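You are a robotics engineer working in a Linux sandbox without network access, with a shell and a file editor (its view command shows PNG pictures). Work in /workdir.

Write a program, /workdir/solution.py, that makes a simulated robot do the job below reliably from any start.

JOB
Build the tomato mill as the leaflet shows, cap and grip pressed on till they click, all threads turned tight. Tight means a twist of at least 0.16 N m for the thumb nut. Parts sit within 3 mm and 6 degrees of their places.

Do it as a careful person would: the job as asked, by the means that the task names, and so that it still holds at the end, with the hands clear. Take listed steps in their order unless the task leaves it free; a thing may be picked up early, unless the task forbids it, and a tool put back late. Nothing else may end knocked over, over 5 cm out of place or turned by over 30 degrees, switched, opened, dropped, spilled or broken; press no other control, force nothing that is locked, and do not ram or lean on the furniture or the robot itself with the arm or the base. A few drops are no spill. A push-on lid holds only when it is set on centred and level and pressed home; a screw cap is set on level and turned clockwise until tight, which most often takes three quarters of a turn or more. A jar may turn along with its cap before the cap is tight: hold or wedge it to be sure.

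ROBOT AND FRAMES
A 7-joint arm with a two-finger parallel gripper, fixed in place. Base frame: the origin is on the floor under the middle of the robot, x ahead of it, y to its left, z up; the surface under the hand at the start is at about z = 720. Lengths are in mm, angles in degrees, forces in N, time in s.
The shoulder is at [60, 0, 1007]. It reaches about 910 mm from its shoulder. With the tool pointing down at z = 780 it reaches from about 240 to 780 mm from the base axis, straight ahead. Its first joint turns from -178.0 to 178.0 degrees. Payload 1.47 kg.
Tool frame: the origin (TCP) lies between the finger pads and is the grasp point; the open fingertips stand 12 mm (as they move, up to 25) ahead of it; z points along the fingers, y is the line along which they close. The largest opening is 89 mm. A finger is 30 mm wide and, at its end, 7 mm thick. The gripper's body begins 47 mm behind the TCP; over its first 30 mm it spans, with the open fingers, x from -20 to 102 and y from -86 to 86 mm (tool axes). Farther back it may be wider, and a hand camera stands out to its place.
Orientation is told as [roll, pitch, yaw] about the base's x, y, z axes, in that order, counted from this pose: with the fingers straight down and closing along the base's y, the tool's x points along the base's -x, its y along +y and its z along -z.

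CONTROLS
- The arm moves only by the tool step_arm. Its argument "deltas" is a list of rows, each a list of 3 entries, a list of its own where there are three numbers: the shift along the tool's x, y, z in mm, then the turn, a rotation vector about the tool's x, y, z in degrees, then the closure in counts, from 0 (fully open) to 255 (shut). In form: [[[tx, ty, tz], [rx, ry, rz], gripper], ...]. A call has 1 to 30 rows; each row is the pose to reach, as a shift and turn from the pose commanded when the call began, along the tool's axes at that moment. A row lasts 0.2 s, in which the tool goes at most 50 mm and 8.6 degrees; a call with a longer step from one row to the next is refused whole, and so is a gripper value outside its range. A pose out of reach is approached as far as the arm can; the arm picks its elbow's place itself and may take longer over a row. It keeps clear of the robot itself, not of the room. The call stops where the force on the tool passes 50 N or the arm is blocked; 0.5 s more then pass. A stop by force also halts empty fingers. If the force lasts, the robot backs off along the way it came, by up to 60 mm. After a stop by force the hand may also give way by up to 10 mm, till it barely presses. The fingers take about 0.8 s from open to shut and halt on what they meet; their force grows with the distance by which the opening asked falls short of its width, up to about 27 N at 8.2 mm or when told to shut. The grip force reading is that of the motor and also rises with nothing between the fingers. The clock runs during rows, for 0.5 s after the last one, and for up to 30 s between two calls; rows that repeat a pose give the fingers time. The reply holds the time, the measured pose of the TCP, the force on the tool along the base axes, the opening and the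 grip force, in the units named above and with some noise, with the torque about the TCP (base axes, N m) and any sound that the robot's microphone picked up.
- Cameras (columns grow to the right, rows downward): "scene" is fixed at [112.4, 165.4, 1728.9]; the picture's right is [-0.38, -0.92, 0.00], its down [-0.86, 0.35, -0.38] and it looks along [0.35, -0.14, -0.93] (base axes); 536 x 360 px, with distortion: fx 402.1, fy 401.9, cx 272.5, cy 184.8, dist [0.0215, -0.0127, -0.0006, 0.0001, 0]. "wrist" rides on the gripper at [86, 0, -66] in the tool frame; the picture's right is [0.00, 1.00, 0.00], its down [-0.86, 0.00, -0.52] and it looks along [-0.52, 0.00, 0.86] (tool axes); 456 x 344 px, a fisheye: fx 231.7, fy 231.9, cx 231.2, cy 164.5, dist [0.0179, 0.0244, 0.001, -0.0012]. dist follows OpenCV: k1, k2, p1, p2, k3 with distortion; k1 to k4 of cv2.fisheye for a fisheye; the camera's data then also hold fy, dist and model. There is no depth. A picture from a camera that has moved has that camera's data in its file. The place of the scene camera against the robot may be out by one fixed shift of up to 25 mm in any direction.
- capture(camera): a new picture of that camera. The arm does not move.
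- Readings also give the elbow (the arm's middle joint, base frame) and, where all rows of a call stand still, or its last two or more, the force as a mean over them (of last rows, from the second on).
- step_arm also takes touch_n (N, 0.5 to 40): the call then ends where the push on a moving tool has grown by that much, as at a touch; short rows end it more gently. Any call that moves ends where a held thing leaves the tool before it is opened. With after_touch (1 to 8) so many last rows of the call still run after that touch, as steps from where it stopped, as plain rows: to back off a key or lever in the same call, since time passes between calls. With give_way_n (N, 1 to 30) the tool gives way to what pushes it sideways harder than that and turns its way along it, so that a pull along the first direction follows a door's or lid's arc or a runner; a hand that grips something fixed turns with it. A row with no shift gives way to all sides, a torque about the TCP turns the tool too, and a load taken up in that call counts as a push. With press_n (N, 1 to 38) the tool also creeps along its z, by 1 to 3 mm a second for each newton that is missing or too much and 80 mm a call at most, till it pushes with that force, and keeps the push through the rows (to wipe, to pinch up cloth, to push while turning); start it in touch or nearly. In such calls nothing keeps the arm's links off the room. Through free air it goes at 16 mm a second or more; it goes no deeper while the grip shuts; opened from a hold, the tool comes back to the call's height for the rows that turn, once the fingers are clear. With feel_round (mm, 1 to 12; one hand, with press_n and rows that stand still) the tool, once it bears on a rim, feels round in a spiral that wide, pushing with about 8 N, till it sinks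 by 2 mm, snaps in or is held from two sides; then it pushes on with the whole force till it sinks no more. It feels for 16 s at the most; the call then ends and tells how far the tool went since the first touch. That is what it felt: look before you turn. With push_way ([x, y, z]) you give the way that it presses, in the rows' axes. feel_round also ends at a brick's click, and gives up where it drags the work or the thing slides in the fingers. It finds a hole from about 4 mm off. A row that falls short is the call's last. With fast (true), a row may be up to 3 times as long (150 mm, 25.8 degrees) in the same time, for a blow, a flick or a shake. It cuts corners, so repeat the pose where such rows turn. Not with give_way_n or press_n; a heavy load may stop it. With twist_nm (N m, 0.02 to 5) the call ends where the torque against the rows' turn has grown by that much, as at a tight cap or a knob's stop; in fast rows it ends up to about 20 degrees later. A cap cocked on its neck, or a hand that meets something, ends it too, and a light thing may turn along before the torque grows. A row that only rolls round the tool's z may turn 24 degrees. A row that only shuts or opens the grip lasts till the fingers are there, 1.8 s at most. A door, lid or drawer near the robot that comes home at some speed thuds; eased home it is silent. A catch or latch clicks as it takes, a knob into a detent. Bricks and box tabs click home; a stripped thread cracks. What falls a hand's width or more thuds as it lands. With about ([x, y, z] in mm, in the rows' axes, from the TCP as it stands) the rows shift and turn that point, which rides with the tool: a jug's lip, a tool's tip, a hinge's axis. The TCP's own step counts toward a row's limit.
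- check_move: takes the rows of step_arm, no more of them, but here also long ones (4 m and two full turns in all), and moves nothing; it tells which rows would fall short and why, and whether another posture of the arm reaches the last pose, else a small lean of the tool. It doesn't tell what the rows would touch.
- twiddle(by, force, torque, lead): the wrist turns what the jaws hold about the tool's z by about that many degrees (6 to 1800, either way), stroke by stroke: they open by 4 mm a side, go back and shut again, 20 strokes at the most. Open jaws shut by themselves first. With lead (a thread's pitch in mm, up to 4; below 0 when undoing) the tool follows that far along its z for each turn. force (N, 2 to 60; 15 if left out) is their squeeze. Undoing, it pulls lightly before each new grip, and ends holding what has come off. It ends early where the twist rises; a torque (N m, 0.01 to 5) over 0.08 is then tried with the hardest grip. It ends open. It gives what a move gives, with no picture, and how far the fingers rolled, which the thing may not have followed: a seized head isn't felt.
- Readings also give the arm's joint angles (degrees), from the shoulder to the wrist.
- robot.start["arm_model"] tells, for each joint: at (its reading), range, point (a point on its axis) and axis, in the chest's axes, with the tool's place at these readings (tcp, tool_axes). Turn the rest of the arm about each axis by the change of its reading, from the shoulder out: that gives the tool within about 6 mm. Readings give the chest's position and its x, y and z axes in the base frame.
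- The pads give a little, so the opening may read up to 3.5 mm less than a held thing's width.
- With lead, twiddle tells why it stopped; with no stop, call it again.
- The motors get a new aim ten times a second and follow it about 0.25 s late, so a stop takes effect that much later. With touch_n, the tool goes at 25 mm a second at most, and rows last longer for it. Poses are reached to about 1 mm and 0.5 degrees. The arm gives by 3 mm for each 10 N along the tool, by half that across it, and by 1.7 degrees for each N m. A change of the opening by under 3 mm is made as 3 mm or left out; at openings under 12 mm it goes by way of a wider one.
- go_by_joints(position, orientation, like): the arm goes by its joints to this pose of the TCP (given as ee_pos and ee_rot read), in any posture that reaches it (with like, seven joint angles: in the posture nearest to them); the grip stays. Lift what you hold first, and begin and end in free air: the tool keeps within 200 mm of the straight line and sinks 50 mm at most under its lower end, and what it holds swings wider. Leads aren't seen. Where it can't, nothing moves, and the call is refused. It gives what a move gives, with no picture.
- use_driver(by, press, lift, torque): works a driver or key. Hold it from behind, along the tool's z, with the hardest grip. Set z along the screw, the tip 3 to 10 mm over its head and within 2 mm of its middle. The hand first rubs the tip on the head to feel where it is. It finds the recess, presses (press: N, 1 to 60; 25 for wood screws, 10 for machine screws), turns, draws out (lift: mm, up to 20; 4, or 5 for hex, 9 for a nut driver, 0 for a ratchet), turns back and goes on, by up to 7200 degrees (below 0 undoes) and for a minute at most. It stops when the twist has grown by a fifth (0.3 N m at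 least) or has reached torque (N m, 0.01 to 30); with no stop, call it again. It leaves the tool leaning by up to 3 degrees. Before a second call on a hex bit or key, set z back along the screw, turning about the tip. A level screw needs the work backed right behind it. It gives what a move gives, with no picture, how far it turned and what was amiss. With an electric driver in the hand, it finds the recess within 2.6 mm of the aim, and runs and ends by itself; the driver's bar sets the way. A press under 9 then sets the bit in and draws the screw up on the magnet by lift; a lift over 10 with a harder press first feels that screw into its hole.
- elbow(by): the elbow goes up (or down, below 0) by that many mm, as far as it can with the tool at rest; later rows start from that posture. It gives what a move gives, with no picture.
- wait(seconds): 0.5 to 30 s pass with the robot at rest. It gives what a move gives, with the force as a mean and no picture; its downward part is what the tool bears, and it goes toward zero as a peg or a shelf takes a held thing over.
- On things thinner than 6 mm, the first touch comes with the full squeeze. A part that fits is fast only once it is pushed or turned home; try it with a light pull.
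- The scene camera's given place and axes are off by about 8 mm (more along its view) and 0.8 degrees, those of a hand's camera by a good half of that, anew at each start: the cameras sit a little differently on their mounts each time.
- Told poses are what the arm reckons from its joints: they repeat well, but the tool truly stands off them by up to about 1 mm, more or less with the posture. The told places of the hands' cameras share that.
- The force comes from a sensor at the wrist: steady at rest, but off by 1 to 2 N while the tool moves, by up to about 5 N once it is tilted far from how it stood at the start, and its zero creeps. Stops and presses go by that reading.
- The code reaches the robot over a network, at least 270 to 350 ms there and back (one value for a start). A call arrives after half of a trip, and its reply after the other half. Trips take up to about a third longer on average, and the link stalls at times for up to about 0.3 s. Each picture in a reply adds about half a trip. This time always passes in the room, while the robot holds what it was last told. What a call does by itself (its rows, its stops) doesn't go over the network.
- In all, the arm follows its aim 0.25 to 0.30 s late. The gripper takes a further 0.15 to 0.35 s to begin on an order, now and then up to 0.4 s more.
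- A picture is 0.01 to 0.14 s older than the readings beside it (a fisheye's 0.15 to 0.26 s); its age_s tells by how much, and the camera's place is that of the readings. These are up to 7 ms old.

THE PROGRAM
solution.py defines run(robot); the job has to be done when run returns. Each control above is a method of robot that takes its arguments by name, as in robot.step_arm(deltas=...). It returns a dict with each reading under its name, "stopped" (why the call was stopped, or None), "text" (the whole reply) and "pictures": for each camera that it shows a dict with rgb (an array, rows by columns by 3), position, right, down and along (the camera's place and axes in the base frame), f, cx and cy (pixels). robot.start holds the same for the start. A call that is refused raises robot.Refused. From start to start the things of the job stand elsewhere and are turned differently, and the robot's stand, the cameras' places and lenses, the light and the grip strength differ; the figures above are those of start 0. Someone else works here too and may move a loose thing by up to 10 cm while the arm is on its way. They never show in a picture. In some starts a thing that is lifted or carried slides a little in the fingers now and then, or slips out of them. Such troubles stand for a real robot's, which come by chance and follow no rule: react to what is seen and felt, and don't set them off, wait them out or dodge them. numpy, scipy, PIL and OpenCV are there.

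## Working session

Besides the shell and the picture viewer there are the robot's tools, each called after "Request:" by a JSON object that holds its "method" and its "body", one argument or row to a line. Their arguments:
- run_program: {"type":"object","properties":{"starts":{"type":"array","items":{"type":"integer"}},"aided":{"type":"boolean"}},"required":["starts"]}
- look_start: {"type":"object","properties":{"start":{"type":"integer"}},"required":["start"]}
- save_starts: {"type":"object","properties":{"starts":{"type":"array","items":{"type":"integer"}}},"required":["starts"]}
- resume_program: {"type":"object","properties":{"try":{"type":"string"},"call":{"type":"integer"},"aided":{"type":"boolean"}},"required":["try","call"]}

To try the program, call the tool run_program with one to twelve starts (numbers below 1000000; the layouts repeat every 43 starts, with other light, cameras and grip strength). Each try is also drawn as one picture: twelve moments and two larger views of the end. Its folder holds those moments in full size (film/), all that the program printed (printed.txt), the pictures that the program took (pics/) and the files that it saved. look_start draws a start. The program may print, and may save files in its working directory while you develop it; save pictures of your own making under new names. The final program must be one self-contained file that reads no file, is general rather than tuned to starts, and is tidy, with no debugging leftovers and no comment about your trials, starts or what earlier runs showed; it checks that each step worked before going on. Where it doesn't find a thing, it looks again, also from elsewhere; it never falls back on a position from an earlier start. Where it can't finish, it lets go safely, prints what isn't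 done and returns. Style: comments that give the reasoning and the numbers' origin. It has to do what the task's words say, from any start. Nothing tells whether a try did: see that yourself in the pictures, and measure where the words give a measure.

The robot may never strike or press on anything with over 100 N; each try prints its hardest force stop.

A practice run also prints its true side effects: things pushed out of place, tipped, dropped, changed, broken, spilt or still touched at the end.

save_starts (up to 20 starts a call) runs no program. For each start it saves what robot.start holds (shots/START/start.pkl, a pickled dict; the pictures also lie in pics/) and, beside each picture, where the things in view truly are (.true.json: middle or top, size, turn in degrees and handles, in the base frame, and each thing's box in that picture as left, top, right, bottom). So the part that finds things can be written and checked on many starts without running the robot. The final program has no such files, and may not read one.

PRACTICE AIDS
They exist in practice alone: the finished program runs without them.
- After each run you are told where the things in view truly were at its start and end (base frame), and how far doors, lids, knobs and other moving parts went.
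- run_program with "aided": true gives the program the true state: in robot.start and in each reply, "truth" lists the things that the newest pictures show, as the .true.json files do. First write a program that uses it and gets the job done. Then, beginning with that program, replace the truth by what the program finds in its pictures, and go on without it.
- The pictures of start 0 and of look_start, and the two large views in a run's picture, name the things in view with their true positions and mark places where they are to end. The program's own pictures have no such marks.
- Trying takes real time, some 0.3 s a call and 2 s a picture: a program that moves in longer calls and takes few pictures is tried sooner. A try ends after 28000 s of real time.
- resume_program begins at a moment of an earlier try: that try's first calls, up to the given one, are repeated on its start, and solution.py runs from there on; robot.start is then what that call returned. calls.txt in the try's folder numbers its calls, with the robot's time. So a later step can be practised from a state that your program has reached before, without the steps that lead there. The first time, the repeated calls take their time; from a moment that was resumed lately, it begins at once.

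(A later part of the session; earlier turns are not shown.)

```bash
cd /workdir/dev/src; cat 60_grasp.py 70_work.py
```

```text
# ---------------------------------------------------------------- grasps

class Hold(NamedTuple):
    tool: Pose      # the TCP in the part's frame
    width: float    # of the part between the pads
    lean: float     # of the fingers against the part's axis
    cost: float


def sites(kind):
    """Where the pads may meet a part, each as (frame, width, half height of the contact).

    The frame's y is the line of closing and its z runs down the contact.
    """
    def across(width, bottom, top, x=0.0, spin=0):
        return Pose((x, 0, (bottom + top) / 2), turn(Z * spin) @ DOWN), width, (top - bottom) / 2

    def wall(radius, z, slope, spins):
        frames = [Pose((0, radius, z), turn(-X * slope) @ DOWN @ turn(Z * flip)) for flip in (0, 180)]
        return [(upright((0, 0, 0), spin) @ frame, 5, 10) for spin in spins for frame in frames]

    return {'bowl': wall(53.8, 41, 11, [0]), 'hopper': wall(64.6, 46, 17.3, [0, -20, 20, -40, 40]),
            'sieve': [across(12, 5, 22.5)], 'paddle': [across(10, 72, 101, 0, a) for a in range(0, 360, 15)],
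            'weight': [across(40, 0, 16)], 'sleeve': [across(20, 0, 20)], 'bush': [across(26, 10, 20)],
            'bar': [across(30, 0, 10, x) for x in (0, -30, 30)], 'nut': [across(28, 4, 15)],
            'crank': [across(20, 0, 12.4, 0, a) for a in (0, 180)] + [across(78, 0, 8.2, 29, a) for a in (90, 270)],
            'cap': [across(19, 0, 12.8)], 'grip': [across(22, 10, 35)]}[kind]


@functools.cache
def holds(kind):
    """Ways to hold a part, the best first: fingers along its axis, much of it between the pads, and centred."""
    found = []
    leans = range(-135, 136, 15) if kind in SMALL + ('crank',) else range(-45, 46, 15)
    for (frame, width, half), lean, side, depth in itertools.product(
            sites(kind), leans, (0, -6, 6, -11, 11), (-2, 0.5, 3, 5.5, 8, 11, 15)):
        R = turn(Y * lean)      # the contact's middle lies `depth` behind the fingertips and `side` off their middle
        contact = np.outer(np.linspace(-half, half, 21), Z) @ R + (side, 0, -depth)
        covered = 2 * half * np.mean((np.abs(contact[:, 0]) <= 14) & (contact[:, 2] <= -0.5))
        if covered >= 4.5:
            tool = frame @ Pose(R @ (-side, 0, depth - tip_reach(width)), R)
            cost = abs(lean) / 15 + 12 / covered + abs(side) / 15 + abs(frame.p[0]) / 20 + abs(depth - half) / 20
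            found.append(Hold(tool, width, lean, cost + (kind == 'hopper') * abs(frame.p[0]) / 40))
    return sorted(found, key=lambda hold: hold.cost)


def alike(kind, pose):
    """All the poses in which the part looks and fits the same."""
    period = 15 if kind not in PERIOD or kind == 'grip' else PERIOD[kind]
    middle = SHAPES[kind].middle
    poses = [pose @ upright((0, 0, 0), a) for a in range(0, 360, period)]
    return poses + [p @ Pose().turned(turn(X * 180), middle) for p in poses if kind in REVERSIBLE]


def room(tool, width, things, tips_only=False):
    """The hand's spare distance from the table and from these things, up to 10 mm; below 0 is too close.

    It needs 1.5 mm at the fingertips and more farther back, where errors of angle count too.
    """
    local = hand_points(round(width))
    if tips_only:
        local = local[local[:, 2] > tip_reach(width) - 1]
    points, needed = tool(local), 1.5 + 0.04 * np.maximum(norm(local[:, ::2]) - 30, 0)
    spare = min((points[:, 2] - TABLE - needed).min(), 10.0)
    for thing in things:
        if spare >= 0 and norm(thing.middle - tool.p) < thing.shape.radius + (70 if tips_only else 310):
            inner = thing.pose.local(points)
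            near = (np.abs(inner - thing.shape.middle) < thing.shape.box.half + 22).all(1)
            spare = (thing.shape.distance(inner[near]) - needed[near]).min(initial=spare)
    return spare


def backed(tool, distance):
    return tool.shifted(-tool.axis * distance)


class Plan(NamedTuple):
    hold: Hold
    pick: Pose      # the tool as it takes the part
    opening: float
    goal: Pose      # the part where it is set down


STAND_OFF = 50.0    # from this far back the hand has its last look before it takes a part


class Planner:
    """Finds poses of the hand that the arm can reach and in which it touches nothing it should not."""

    def __init__(self, kinematics):
        self.kinematics = kinematics

    def ease(self, tools):
        """How comfortably the arm reaches all these poses, from 0 down; None if it does not."""
        q, ease = None, 0.0
        for tool in tools:
            q = self.kinematics.inverse(tool, q)
            if q is None or abs(q[6]) > 160:
                return None
            # Least comfortable: the elbow nearly straight, the wrist straight or much twisted, the hand rolled far.
            ease = min(ease, -max(50 - q[3], 0) / 10 - max(25 - abs(q[5]), 0) / 8 - abs(q[4]) / 60 - abs(q[6]) / 120)
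        return ease

    def rate(self, tool, width, opening, rise, things):
        """How good a place this is to take or leave a part that goes `rise` mm straight up; None if none."""
        if room(tool, width, things, True) < 0 or (spare := room(tool, opening, things)) < 0:
            return None
        ease = self.ease([tool, tool.shifted(Z * rise), backed(tool, STAND_OFF)])
        if ease is None:
            return None
        way = [(backed(tool, d), opening) for d in (10, 22, 35, STAND_OFF)]
        way += [(tool.shifted(Z * h), width) for h in np.linspace(0, rise, 4)]
        for pose, gap in way:
            if (spare := min(spare, room(pose, gap, things))) < 0:
                return None
        return ease + min(spare, 6) / 3

    def best(self, tool, width, opening, poses, rise, things):
        """The best of these poses for a part that is held by `tool`, or None."""
        rated = [(self.rate(pose @ tool, width, opening, rise, things), pose) for pose in poses]
        return max((pair for pair in rated if pair[0] is not None), key=lambda pair: pair[0], default=(0, None))[1]

    def plan(self, thing, goals, rise, others, allowed=lambda hold: True):
        """The best hold with which the part can be both taken where it lies and set down at one of the goals."""
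        itself, starts = [Thing(thing.kind, Pose(Z * 2 * TABLE))], alike(thing.kind, thing.pose)
        for hold in filter(allowed, holds(thing.kind)):
            if not (any(room(start @ hold.tool, hold.width, others, True) >= 0 for start in starts)
                    and any(room(goal @ hold.tool, hold.width, others) >= 0 for goal in goals[::max(len(goals) // 8, 1)])):
                continue
            for opening in np.minimum(max(hold.width, 10) + np.array([15, 8]), WIDEST):
                if all(room(backed(itself[0].pose @ hold.tool, d), opening, itself) > -0.5 for d in (0, 15, 30)):
                    start = self.best(hold.tool, hold.width, opening, starts, 45, others)
                    if start:
                        goal = self.best(hold.tool, hold.width, hold.width + 8, goals, rise, others)
                        if goal:
                            return Plan(hold, start @ hold.tool, opening, goal)
                        break
        return None

    def viewpoints(self, camera, thing, distance, others, count=2):
        """Poses from which the camera sees the thing from close by, from sides well apart."""
        outward, found = turn(Z * heading(thing.middle - self.kinematics.shoulder)), []
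        for farther, lean in itertools.product((0, 40, 80, 130), (0, 15, 30, 42)):
            for roll in range(30, 331, 30):
                tool = backed(Pose(thing.middle, outward @ turn(-Y * lean) @ turn(Z * roll) @ DOWN), distance + farther)
                eye = (tool @ camera.mount).p
                hidden = any(t.shape.blocks(t.pose.local([thing.middle + 8 * Z]), t.pose.local(eye), 4)[0] for t in others)
                if not hidden and room(tool, WIDEST, others + [thing]) >= 10 and self.ease([tool]) is not None:
                    found.append((roll, tool))
            sets = [s for s in itertools.combinations(found, count) if (np.diff([roll for roll, _ in s]) >= 60).all()]
            if sets:
                best = min(sets, key=lambda s: norm(180 + 60 * np.arange(1 - count, count, 2) - [r for r, _ in s]))
                return [tool for _, tool in best]
            found = []
        raise Trouble(f'no place from which to see the {thing.kind}')
# ---------------------------------------------------------------- moving and looking

class Worker:
    """The arm and its camera, with what they know of the table."""

    def __init__(self, robot):
        self.robot, self.arm = robot, Arm(robot)
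        self.camera = Camera(robot.start['pictures']['wrist'], self.arm.pose)
        self.kinematics = self.arm.kinematics
        self.planner = Planner(self.kinematics)
        self.things, self.mill = [], []     # all that is known; those of it that are built in
        self.held = self.in_hand = None     # the part between the fingers; its pose in the tool frame

    def but(self, *things):
        return [t for t in self.things if t not in things]

    def look(self):
        if self.held:
            self.held.pose = self.arm.pose @ self.in_hand
        return View(self.camera, self.robot.capture(camera='wrist')['pictures']['wrist']['rgb'], self.arm.pose, self.arm.width)

    def clear(self, tool, q=None, margin=0.0):
        """Are the hand, what it holds and (given the joints) the forearm clear of everything?"""
        others = self.but(self.held)
        if room(tool, self.arm.width, others) < margin:
            return False
        for points, gap in ((self.held and (tool @ self.in_hand)(self.held.shape.skin(5)), margin + 2),
                            (None if q is None else self.kinematics.forearm(q), 70)):
            if points is not None and min([points[:, 2].min() - TABLE] + [t.distance(points, gap) for t in others]) < gap:
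                return False
        return True

    def straight(self, a, b, q):
        """The joints after a straight move from a to b; None if it is out of reach or not clear."""
        steps = int(max(norm(b.p - a.p) / 12, norm(turn_of(a.R.T @ b.R)) / 6)) + 1
        for share in np.linspace(0, 1, steps + 1)[1:]:
            tool = between(a, b, share)
            q = self.kinematics.inverse(tool, q)
            if q is None or not self.clear(tool, q, -1.0):
                return None
        return q

    def raised(self, tool, height):
        """The pose lifted to this height, and drawn in towards the shoulder as far as reach demands."""
        tool = tool.shifted(Z * max(height - tool.p[2], 0))
        for _ in range(25):
            if (q := self.kinematics.inverse(tool)) is not None:
                return tool, q
            out = (tool.p - self.kinematics.shoulder) * [1, 1, 0]
            tool = tool.shifted(unit(out) * (-15 if norm(out) > 450 else 15))
        return tool, None

    def go(self, goal):
        """Through free air to the goal: up as far as needed, over by the joints, and down."""
        arm, target = self.arm, self.kinematics.inverse(goal)
        if target is None:
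            raise Trouble('out of reach')
        if np.abs(target - arm.q).max() < 25 and self.straight(arm.pose, goal, target) is not None:
            return self.check(arm.line(goal))
        for height in (0, 840, 880, 920, 960, 1000, 1040, 1080, 1120):
            (a, first), (b, last) = self.raised(arm.pose, height), self.raised(goal, height)
            if first is None or last is None:
                continue
            way = np.linspace(first, last, int(np.abs(last - first) @ [1, 1, 1, 1, 0.5, 0.5, 0.25] / 2) + 2)
            if (all(self.clear(self.kinematics.forward(q)[0], q, 7.0) for q in way)
                    and self.straight(arm.pose, a, first) is not None and self.straight(b, goal, last) is not None):
                break
        else:
            raise Trouble('no clear way')
        if norm(a.p - arm.pose.p) > 1:
            self.check(arm.line(a))
        # Pieces of up to 60 degrees keep the joints' own way close to the one that was checked.
        pieces = int(np.abs((last - arm.q) * [1, 1, 1, 1, 1, 1, 0.4]).max() / 60) + 1
        for q in np.linspace(arm.q, last, pieces + 1)[1:-1]:
            self.check(arm.by_joints(self.kinematics.forward(q)[0], q))
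        self.check(arm.by_joints(b, last))
        if norm(goal.p - b.p) > 1:
            self.check(arm.line(goal))

    def check(self, went):
        if not went:
            raise Trouble(f'a move was stopped: {self.arm.stopped}')

    def overview(self, azimuth, radius=470, height=1150):
        """A look down on the table in this direction from the shoulder; the hand leans out of the picture."""
        outward = turn(Z * azimuth)
        tool = Pose(R=outward @ turn(-Y * 33) @ turn(Z * 180) @ DOWN)
        self.go(tool.shifted(self.kinematics.shoulder * [1, 1, 0] + outward[:, 0] * radius + Z * height - tool(self.camera.mount.p)))
        return self.look()

    def look_at(self, thing, distance, count=2):
        tools = self.planner.viewpoints(self.camera, thing, distance, self.but(thing), count)
        if abs(self.kinematics.inverse(tools[-1])[6] - self.arm.q[6]) < abs(self.kinematics.inverse(tools[0])[6] - self.arm.q[6]):
            tools.reverse()
        views = []
        for tool in tools:
            self.go(tool)
            views.append(self.look())
        return views

    def survey(self):
        """Find the stand, calibrate the camera on it, and find everything else."""
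        self.check(self.arm.line(self.arm.pose.shifted(Z * max(1060 - self.arm.pose.p[2], 0))))
        azimuths = np.linspace(-40, 100, 5)
        if heading(self.arm.pose.p - self.kinematics.shoulder) > azimuths.mean():
            azimuths = azimuths[::-1]
        views = [self.overview(azimuth) for azimuth in azimuths]
        self.camera.balance(views)
        whole = self.kinematics.shoulder + turn(Z * 30) @ (400 * X), 800
        self.stand = stand = self.add('stand', views, *whole)
        self.mill.append(stand)
        close = self.look_at(stand, 170, 3)
        fit([[stand]], close + nearest(views, stand, 2), [], FLAT, (20, 14, 10, 7, 5, 3, 2, 1.5, 1.5), calibrate=True)
        views += close
        for kind in ['board', 'board', 'leaflet'] + FIND_ORDER:
            self.add(kind, views, *whole)

    def add(self, kind, views, centre, radius):
        found = identify(kind, views, self.things, centre, radius)
        if not found:
            raise Trouble(f'the {kind} is not to be seen')
        self.things.append(found[0][0])
        return found[0][0]

    def locate(self, thing):
        """Two close looks at a loose part tell how it lies."""
        views = self.look_at(thing, 55 + 0.7 * thing.shape.radius)
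        best, score = settle(thing, views, self.things, 3)
        thing.pose = best.pose
        self.rest(thing, views)
        for other in self.but(thing, *self.mill):
            if other.kind in FIND_ORDER and other.distance(thing.middle[None], 100) < 80:
                best, score = settle(other, views, self.things, 2)
                if score > 0.35:
                    other.pose = best.pose
                    self.rest(other, views)
        return views

    def rest(self, thing, views):
        """Pictures tell heights and small leans less well than the board on which a part lies."""
        others, axis = self.but(thing), thing.pose.axis
        if thing.kind in REVERSIBLE and axis[2] < 0:
            thing.pose = thing.pose @ Pose().turned(turn(X * 180), thing.shape.middle)
        before, score = thing.pose, agreement(thing, views, others)
        if before.tilt < (20 if thing.kind == 'crank' else 6):
            thing.pose = before.turned(swing(before.axis, Z), thing.middle)
            fit([[thing]], views, others, (5, 5, 5, 0.01, 0.01, 5), (3, 2, 1.5))
            if agreement(thing, views, others) < score - 0.06:
                thing.pose = before

    def rested(self, thing):
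        afloat = float_height(thing, self.things)
        return Thing(thing.kind, thing.pose.shifted(-Z * afloat * (abs(afloat) < 5)))


FIND_ORDER = ['hopper', 'bowl', 'paddle', 'sieve', 'bar', 'weight', 'sleeve', 'sleeve', 'nut', 'nut', 'cap', 'bush', 'crank', 'grip']
```

```bash
cd /workdir/dev; cat src/80_build.py mk.py dbg.py hooks.py common.py
```

```text
# ---------------------------------------------------------------- the leaflet's steps

class Step(NamedTuple):
    kind: str
    on: str         # the part that guides it
    place: tuple    # its origin in that part's frame
    entry: float    # this far above its place it first meets its guide


STEPS = [Step('bowl', 'stand', (0, 0, 10), 5), Step('hopper', 'stand', (0, 0, 67), 60),
         Step('sieve', 'hopper', (0, 0, 3), 12), Step('paddle', 'sieve', (0, 0, 3), 20),
         Step('weight', 'paddle', (0, 0, 26), 99),
         Step('sleeve', 'stand', (-POST, 0, 132.6), 44), Step('sleeve', 'stand', (POST, 0, 132.6), 44),
         Step('bar', 'stand', (0, 0, 152.6), 45), Step('bush', 'paddle', (0, 0, 79.6), 45),
         Step('nut', 'stand', (-POST, 0, 162.6), 14), Step('nut', 'stand', (POST, 0, 162.6), 14),
         Step('crank', 'paddle', (0, 0, 101), 24), Step('cap', 'paddle', (0, 0, 115), 10),
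         Step('grip', 'crank', (60, 0, 8.2), 25)]

HOVER = 28.0    # a part waits this far above its guide, so that the camera sees both


class Builder(Worker):
    """Takes the parts and puts them in their places."""

    def built(self, kind):
        return next(thing for thing in self.mill if thing.kind == kind)

    def goals(self, step):
        guide = self.built(step.on)
        axes = self.stand.pose.R if step.kind == 'paddle' else guide.pose.R
        period = {'paddle': 180, 'hopper': 180, 'bar': 180, 'crank': 360}.get(step.kind, 15)
        return [Pose(guide.pose(step.place), axes @ turn(Z * a)) for a in range(0, 360, period)]

    def take(self, thing, views, plan):
        arm = self.arm
        arm.jaws(plan.opening)
        self.go(backed(plan.pick, STAND_OFF))
        view, before = self.look(), self.rested(thing).pose
        if agreement(thing, [view], self.things) < 0.25:
            raise Trouble(f'the {thing.kind} is no longer where it was')
        fit([[thing]], views + [view], self.things, (3, 3, 3, 0.01, 0.01, 3), (4, 2, 1.5))
        thing.pose = self.rested(thing).pose
        pick = plan.pick.shifted(thing.middle - before(thing.shape.middle))
        if thing.kind in PERIOD and thing.kind != 'grip':
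            pick = thing.pose @ before.inverse() @ plan.pick
        self.check(arm.line(backed(pick, 30)))
        self.check(arm.line(pick, stride=3, touch_n=5))
        arm.reach(pick)
        arm.jaws(0)
        if not -4.5 < arm.width - plan.hold.width < 3 or arm.width < 1:
            raise Trouble(f'the fingers closed to {arm.width} mm on the {thing.kind}')
        missed = arm.pose.local(pick.p)
        self.held, self.in_hand = thing, plan.hold.tool.inverse().shifted(missed * [1, 0, 1])
        self.check(arm.line(arm.pose.shifted(Z * 45), stride=10))

    def aim(self, step, goal):
        """Hover over the place and see how part and mill truly stand; gives the tool's pose at the place."""
        for _ in range(3):
            goal = min(self.goals(step), key=lambda other: norm(turn_of(other.R.T @ goal.R)))
            tool = goal @ self.in_hand.inverse()
            self.go(tool.shifted(Z * (step.entry + HOVER)))
            view = self.look()
            self.see_in_hand(view)
            self.see_mill([view], step.on)
            goal = min(self.goals(step), key=lambda other: norm(turn_of(other.R.T @ goal.R)))
            seen = goal @ self.in_hand.inverse()
            if norm(seen.p - tool.p) < 2 and norm(turn_of(seen.R.T @ tool.R)) < 1.5:
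                break
        return seen, goal

    def see_in_hand(self, view):
        thing = self.held
        spread = (2, 1, 2, 0.5, 2, 0.5)
        fit([[thing]], [view], self.things, spread, (6, 4, 3, 2, 1.5), view.tool.R, view.tool(Z * 15))
        self.in_hand = view.tool.inverse() @ thing.pose

    def see_mill(self, views, guide):
        fit([self.mill], views, self.things, (3, 3, 0.5, 0.05, 0.05, 2), (6, 4, 3, 2, 1.5))
        if guide == 'paddle':
            paddle = self.built('paddle')
            fit([[paddle]], views, self.things, (0.2, 0.2, 0.05, 0.5, 0.5, 3), (3, 2, 1.5), about=paddle.pose.p)

    def lower(self, step, tool):
        arm = self.arm
        arm.line(tool.shifted(Z * (step.entry + 5)))
        arm.reach(tool.shifted(Z * (step.entry + 5)))
        arm.line(tool.shifted(-Z * 2), stride=1.6, touch_n=4)
        for _ in range(3):
            if arm.pose.p[2] - tool.p[2] < 2.5 or step.kind in ('nut', 'cap', 'grip'):
                break
            arm.step([arm.pose] * 2, press_n=8, feel_round=3, push_way=(-arm.pose.R[2]).tolist())
            if arm.pose.p[2] - tool.p[2] > 2.5:
                arm.line(Pose([*arm.pose.p[:2], tool.p[2] - 2], arm.pose.R), stride=1.6, touch_n=4)

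    def let_go(self):
        arm = self.arm
        self.held.pose = arm.pose @ self.in_hand
        self.held = None
        arm.jaws(arm.width + 10)
        self.check(arm.line(backed(arm.pose, STAND_OFF), stride=10))
        arm.jaws(WIDEST)

    def do(self, step):
        thing = min((t for t in self.but(*self.mill) if t.kind == step.kind), key=lambda t: t.pose.tilt)
        views = self.locate(thing)
        allowed = lambda hold: step.kind != 'nut' or norm(hold.tool.p[:2]) + abs(hold.lean) < 0.1
        plan = self.planner.plan(self.rested(thing), self.goals(step), step.entry + HOVER, self.but(thing), allowed)
        self.take(thing, views, plan)
        tool, goal = self.aim(step, plan.goal)
        self.lower(step, tool)
        if step.kind == 'nut':
            for _ in range(4):
                self.arm.read(self.robot.twiddle(by=1440, force=15, torque=0.25, lead=1.25))
                if self.arm.stopped or self.arm.pose.p[2] < tool.p[2] - 2:
                    break
        if step.kind in ('cap', 'grip'):
            self.arm.step([self.arm.pose] * 15, press_n=25, push_way=(-self.arm.pose.R[2]).tolist())
        self.let_go()
        thing.pose = goal
        self.mill.append(thing)
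        view = self.look()
        fit([self.mill[:-1]], [view], self.things, (3, 3, 0.5, 0.05, 0.05, 2), (6, 4, 3, 2, 1.5))
        fit([[thing]], [view], self.things, (1, 1, 0.3, 0.1, 0.1, 3), (4, 3, 2, 1.5))


def run(robot):
    builder = Builder(robot)
    builder.survey()
    for step in STEPS:
        builder.do(step)
"""mk.py [final | RUNDIR MARK 'code']"""
import glob,sys,pickle,base64,zlib
src=''.join(open(f).read() for f in sorted(glob.glob('/workdir/dev/src/*.py')))
if sys.argv[1:]!=['final']:
    R=A=''
    if len(sys.argv)>2:
        d=pickle.load(open('/workdir/runs/%s/dump.pkl'%sys.argv[1],'rb')); m=sys.argv[2]
        s=d['shots'][int(m[1:])]['after'] if m[0]=='p' else d['marks'][int(m)]
        R=base64.b64encode(zlib.compress(pickle.dumps(dict(start=d['start'],state=s)))).decode(); A=sys.argv[3]; print('resume at call',s['n'])
    src+='\nRESUME=%r\nAFTER=%r\nHOOKS=%r\n'%(R,A,open('/workdir/dev/hooks.py').read())+open('/workdir/dev/dbg.py').read()
open('/workdir/solution.py','w').write(src); compile(src,'s','exec')


# ======================= development harness =======================
import pickle, time, traceback, base64, zlib
LOG=open('log.txt','w'); SHOTS=[]; ST={'n':0,'b':None,'depth':0,'t':0}
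NAMES={'mill stand':'stand','catch bowl':'bowl','red hopper':'hopper','sieve disc':'sieve','mill paddle':'paddle','press weight':'weight','orange sleeve':'sleeve','bridge bar':'bar','flanged bush':'bush','mill crank':'crank','thumb nut':'nut','red cap':'cap','wooden grip':'grip'}
np.set_printoptions(suppress=True,linewidth=200)
def log(*a): print(*a,file=LOG,flush=True)
def fm(v,n=1): return '['+' '.join('%.*f'%(n,x) for x in v)+']'
def state():
    b=ST['b']; return dict(things=[(t.kind,t.pose.p.copy(),t.pose.R.copy()) for t in b.things],mill=[b.things.index(t) for t in b.mill if t in b.things],held=b.things.index(b.held) if b.held else None,
        in_hand=(b.in_hand.p,b.in_hand.R) if b.held else None,mount=(b.camera.mount.p,b.camera.mount.R),white=b.camera.white,counts=b.arm.counts,n=ST['n'])
class Spy:
    def __init__(s,r): s.r=r; s.start=r.start; s.Refused=r.Refused
    def __getattr__(s,name):
        def call(**kw):
            if SHOTS and 'after' not in SHOTS[-1]: SHOTS[-1]['after']=state()
            try: o=getattr(s.r,name)(**kw)
            except s.r.Refused as e: log('  REFUSED',name,e); raise
            ST['n']+=1; b=ST['b']
            if name=='capture':
                SHOTS.append(dict(rgb=o['pictures'][kw['camera']]['rgb'],p=b.arm.pose.p,R=b.arm.pose.R,w=b.arm.width,truth=o.get('truth'),before=state(),n=ST['n'])); log('  #%d picture %d'%(ST['n'],len(SHOTS)-1)); return o
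            ST['t']=o['time_s']; opt={k:v for k,v in kw.items() if k not in('deltas','position','orientation','like','push_way')}
            txt=[l for l in o['text'].split('\n') if not l.startswith(('time_s','ee_','wrist_force','ft_torque','grip_width','gripper_force','joint angles','elbow','chest','truth'))]
            log('  #%d %.0fs %s%s'%(ST['n'],o['time_s'],name[:4],len(kw['deltas']) if 'deltas' in kw else ''),opt or '','p',fm(o['ee_pos']),'F',fm(o['wrist_force']),'T',fm(o['ft_torque'],2),'w',o['grip_width'],'STOP '+str(o['stopped']) if o['stopped'] else '',' | '.join(txt)[:300])
            return o
        return call
def wrapm(cls,name,after):
    f=getattr(cls,name)
    def g(self,*a,**k):
        t0=time.process_time(); r=f(self,*a,**k); s=after(self,r,*a,**k)
        if s: log(name,s,'(%.1fs)'%(time.process_time()-t0))
        return r
    setattr(cls,name,g)
def tr(th):
    T=[t for s in SHOTS[-2:] for t in s['truth'] or [] if NAMES.get(t['name'])==th.kind]
    if not T: return ''
    t=min(T[::-1],key=lambda t:norm(t['centre']-th.middle)); return ' err %s true tilt %d yaw %d'%(fm(th.middle-t['centre']),t['tilt'],t['yaw'])
def sh(th): return '%s %s tilt %.1f yaw %.1f'%(th.kind,fm(th.middle),th.pose.tilt,th.pose.yaw)+tr(th)
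def dump():
    b=ST['b']; c=b.camera
    pickle.dump(dict(shots=SHOTS,lens=dict(f=c.focal[0],fy=c.focal[1],cx=c.centre[0],cy=c.centre[1],dist=c.dist),marks=ST.get('marks'),start={k:v for k,v in b.robot.start.items()}),open('dump.pkl','wb'))
exec(HOOKS)
_Builder=Builder
class Builder(_Builder):
    def __init__(s,robot): ST['b']=s; _Builder.__init__(s,robot)
_run=run
def run(robot):
    try:
        if RESUME:
            R=pickle.loads(zlib.decompress(base64.b64decode(RESUME))); spy=Spy(robot); now=robot.start; spy.start=R['start']; b=Builder(spy); s=R['state']; ST['n']=s['n']
            b.things=[Thing(k,Pose(p,M)) for k,p,M in s['things']]; b.mill=[b.things[i] for i in s['mill']]; b.stand=b.mill[0]; b.camera.mount=Pose(*s['mount']); b.camera.white=s['white']; b.arm.counts=s['counts']
            if s['held'] is not None: b.held=b.things[s['held']]; b.in_hand=Pose(*s['in_hand'])
            b.arm.wait(0.5); exec(AFTER,globals(),{'b':b})
        else: _run(Spy(robot))
    except Exception: log(traceback.format_exc()); print(traceback.format_exc()[-400:])
    finally: dump()
wrapm(Worker,'add',lambda s,r,*a,**k:sh(r))
wrapm(Worker,'locate',lambda s,r,t,*a,**k:sh(t)+' sc '+fm([agreement(t,[v],s.things) for v in r],2))
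wrapm(Planner,'plan',lambda s,r,*a,**k:'lean %d cost %.1f tool %s open %.0f'%(r.hold.lean,r.hold.cost,fm(r.hold.tool.p),r.opening) if r else 'NONE')
def _ih(s,r,v,*a,**k):
    old=Pose(*SHOTS[-1]['before']['in_hand']); return 'd %s rot %s sc %.2f '%(fm(s.in_hand(s.held.shape.middle)-old(s.held.shape.middle),2),fm(turn_of(s.in_hand.R@old.R.T)),agreement(s.held,[v],s.things))+sh(s.held)
wrapm(Builder,'see_in_hand',_ih)
def _sm(s,r,v,g,*a,**k):
    old=SHOTS[-1]['before']['things']; t=s.built(g)
    return 'stand d %s sc %.2f; guide d %s sc %.2f '%(fm(s.stand.pose.p-old[s.things.index(s.stand)][1],2),agreement(s.stand,v,s.things),fm(t.pose.p-old[s.things.index(t)][1],2),agreement(t,v,s.things))+sh(t)
wrapm(Builder,'see_mill',_sm)
wrapm(Builder,'aim',lambda s,r,*a,**k:'tool seat '+fm(r[0].p))
wrapm(Builder,'lower',lambda s,r,step,tool,*a,**k:'left '+fm(s.arm.pose.p-tool.p))
def _do(s,r,step,*a,**k):
    ST.setdefault('marks',[]).append(state()); t=s.mill[-1]
    return '=== call %d in stand %s sc %.2f '%(ST['n'],fm(s.stand.pose.local(t.pose.p)),agreement(t,[View(s.camera,SHOTS[-1]['rgb'],s.arm.pose,s.arm.width)],s.things))+sh(t)
wrapm(Builder,'do',_do)
wrapm(Worker,'survey',lambda s,r:ST.setdefault('marks',[]).append(state()) or '=== call %d'%ST['n'])
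import glob,pickle,time,sys,os
D=os.path.dirname(os.path.abspath(__file__))
for f in sorted(glob.glob(D+'/src/*.py')): exec(compile(open(f).read(),f,'exec'))
from viz import sheet
NAMES={'mill stand':'stand','catch bowl':'bowl','red hopper':'hopper','sieve disc':'sieve','mill paddle':'paddle','press weight':'weight','orange sleeve':'sleeve','bridge bar':'bar','flanged bush':'bush','mill crank':'crank','thumb nut':'nut','red cap':'cap','wooden grip':'grip'}
def from_truth(t):
    k=NAMES[t['name']]; P=upright(t['centre'],t['yaw']); return Thing(k,P.shifted(-P.R@SHAPES[k].middle))
SETS=sorted(glob.glob(D+'/../runs/009_*/shots.pkl')+glob.glob(D+'/../runs/010_*/shots.pkl'),key=lambda s:int(s.split('start')[1].split('/')[0]))
def num(s): return int(s.split('start')[1].split('/')[0])
def load(f):
    S=pickle.load(open(f,'rb')); c=S[0]; cam=Camera(c,Pose(c['p'],c['R']))
    V=[View(cam,c['rgb'],Pose(c['p'],c['R']),c['w']) for c in S]
    for v,c in zip(V,S): v.tag=c['tag']; v.truth=c['truth']; v.rgb=c['rgb']
    cam.balance(V[:5]); return cam,V
def overlay(v,things,P,half,n=300,gain=1.1,others=()):
    k=v.pose; P=np.asarray(P,float); al=unit(P-k.p); rt=np.cross(al,Z); rt=unit(rt) if norm(rt)>.15 else unit(np.cross(al,k.R[:,1])); dn=np.cross(al,rt)
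    g=np.linspace(-half,half,n); m=v.project(P+g[None,:,None]*rt+g[:,None,None]*dn).astype(np.float32)
    im=cv2.convertScaleAbs(cv2.remap(v.rgb[...,::-1].copy(),m[...,0],m[...,1],cv2.INTER_CUBIC),alpha=gain)
    for t in things:
        q=t.pose(v.outline(t,list(things)+list(others))[0])-k.p; q=q/(q@al)[:,None]*norm(P-k.p)
        for x,y in zip(q@rt,q@dn): cv2.circle(im,(int(((x/half+1)/2*(n-1))*16),int(((y/half+1)/2*(n-1))*16)),16,(255,0,255),-1,cv2.LINE_AA,4)
    return im
def label(im,s):
    for i,l in enumerate(s.split('\n')): cv2.putText(im,l,(3,13+14*i),0,.45,(0,255,0))
    return im
def cached(n):
    f=[s for s in SETS if num(s)==n][0]; cam,V=load(f); p,R,T=pickle.load(open(D+'/cache_%d.pkl'%n,'rb')); cam.mount=Pose(p,R)
    return cam,V,[Thing(k,Pose(p,R)) for k,p,R in T]
def whole(v,things,s=2,pad=False):
    im=cv2.resize(v.rgb[...,::-1],None,fx=s,fy=s,interpolation=cv2.INTER_CUBIC)
    for t in things:
        for x,y in v.project(t.pose(v.outline(t,things)[0])): cv2.circle(im,(int(((x+.5)*s-.5)*16),int(((y+.5)*s-.5)*16)),int(8*s**.7),(255,0,255),-1,cv2.LINE_AA,4)
    return im
def measure(items):
    """items: (thing, views, others); prints the mean size of each feature"""
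    rows=[]
    for th,views,O in items:
        for v in views:
            o=v.outline(th,O)
            if len(o[0]): W,off,w,G=v.match(th,o,3); rows.append((o[0],o[1],G@th.pose.R,off,w))
    P,T,G,off,w=[np.concatenate(a) for a in zip(*rows)]; sh=th.shape; out=[]
    for s in sh.solids+sh.holes:
        if isinstance(s,Lathe):
            q=P-s.origin; r=np.hypot(q[:,0],q[:,1]); rad=unit(q*[1,1,0]); cur=[]
            for r0,z0 in s.outline:
                if r0: cur.append((f'({r0:g},{z0:g})',(abs(r-r0)<.01)&(abs(q[:,2]-z0)<.01),[rad,Z+0*rad],(r0,z0)))
            for (r0,z0),(r1,z1) in s.sides:
                if abs(z1-z0)>2.5: cur.append((f'side{r0:g},{z0:g}-{z1:g}',(abs(T[:,2])>.1)&(abs(r-r0-(r1-r0)*(q[:,2]-z0)/(z1-z0))<.01)&((q[:,2]-z0)*(q[:,2]-z1)<0),[rad],((r0+r1)/2,)))
            for nm,m,dirs,base in cur:
                if (w[m]>.3).sum()<8: continue
                J=np.stack([(G*d).sum(1)[m] for d in dirs],1); x=np.zeros(len(dirs))
                for it in range(10): ww=w[m]/(1+((off[m]-J@x)/1.)**2)**2; x=np.linalg.solve((J.T*ww)@J+np.eye(len(x))*.1,(J.T*ww)@off[m])
                out.append(f'{nm}>{",".join(f"{a:.1f}" for a in x+base)}'+(f'@{s.origin[0]:g}' if s.origin[0] else '')+f'[{ww.sum():.0f}/{m.sum()}]')
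        elif isinstance(s,Box):
            q=P-s.middle; on=abs(abs(q)-s.half)<.01; m=(on.sum(1)>=2)&(abs(q)<s.half+.01).all(1)
            if m.sum()<8: continue
            J=np.stack([G[m,k]*(on[m,k]&(q[m,k]*sg>0)) for k in range(3) for sg in (-1,1)],1); x=np.zeros(6)
            for it in range(10): ww=w[m]/(1+((off[m]-J@x)/1.)**2)**2; x=np.linalg.solve((J.T*ww)@J+np.eye(6)*.1,(J.T*ww)@off[m])
            out.append('box'+str((np.array([s.middle[k]+sg*s.half[k] for k in range(3) for sg in (-1,1)])+x).round(1).tolist()))
    print(th.kind,' '.join(out))
```

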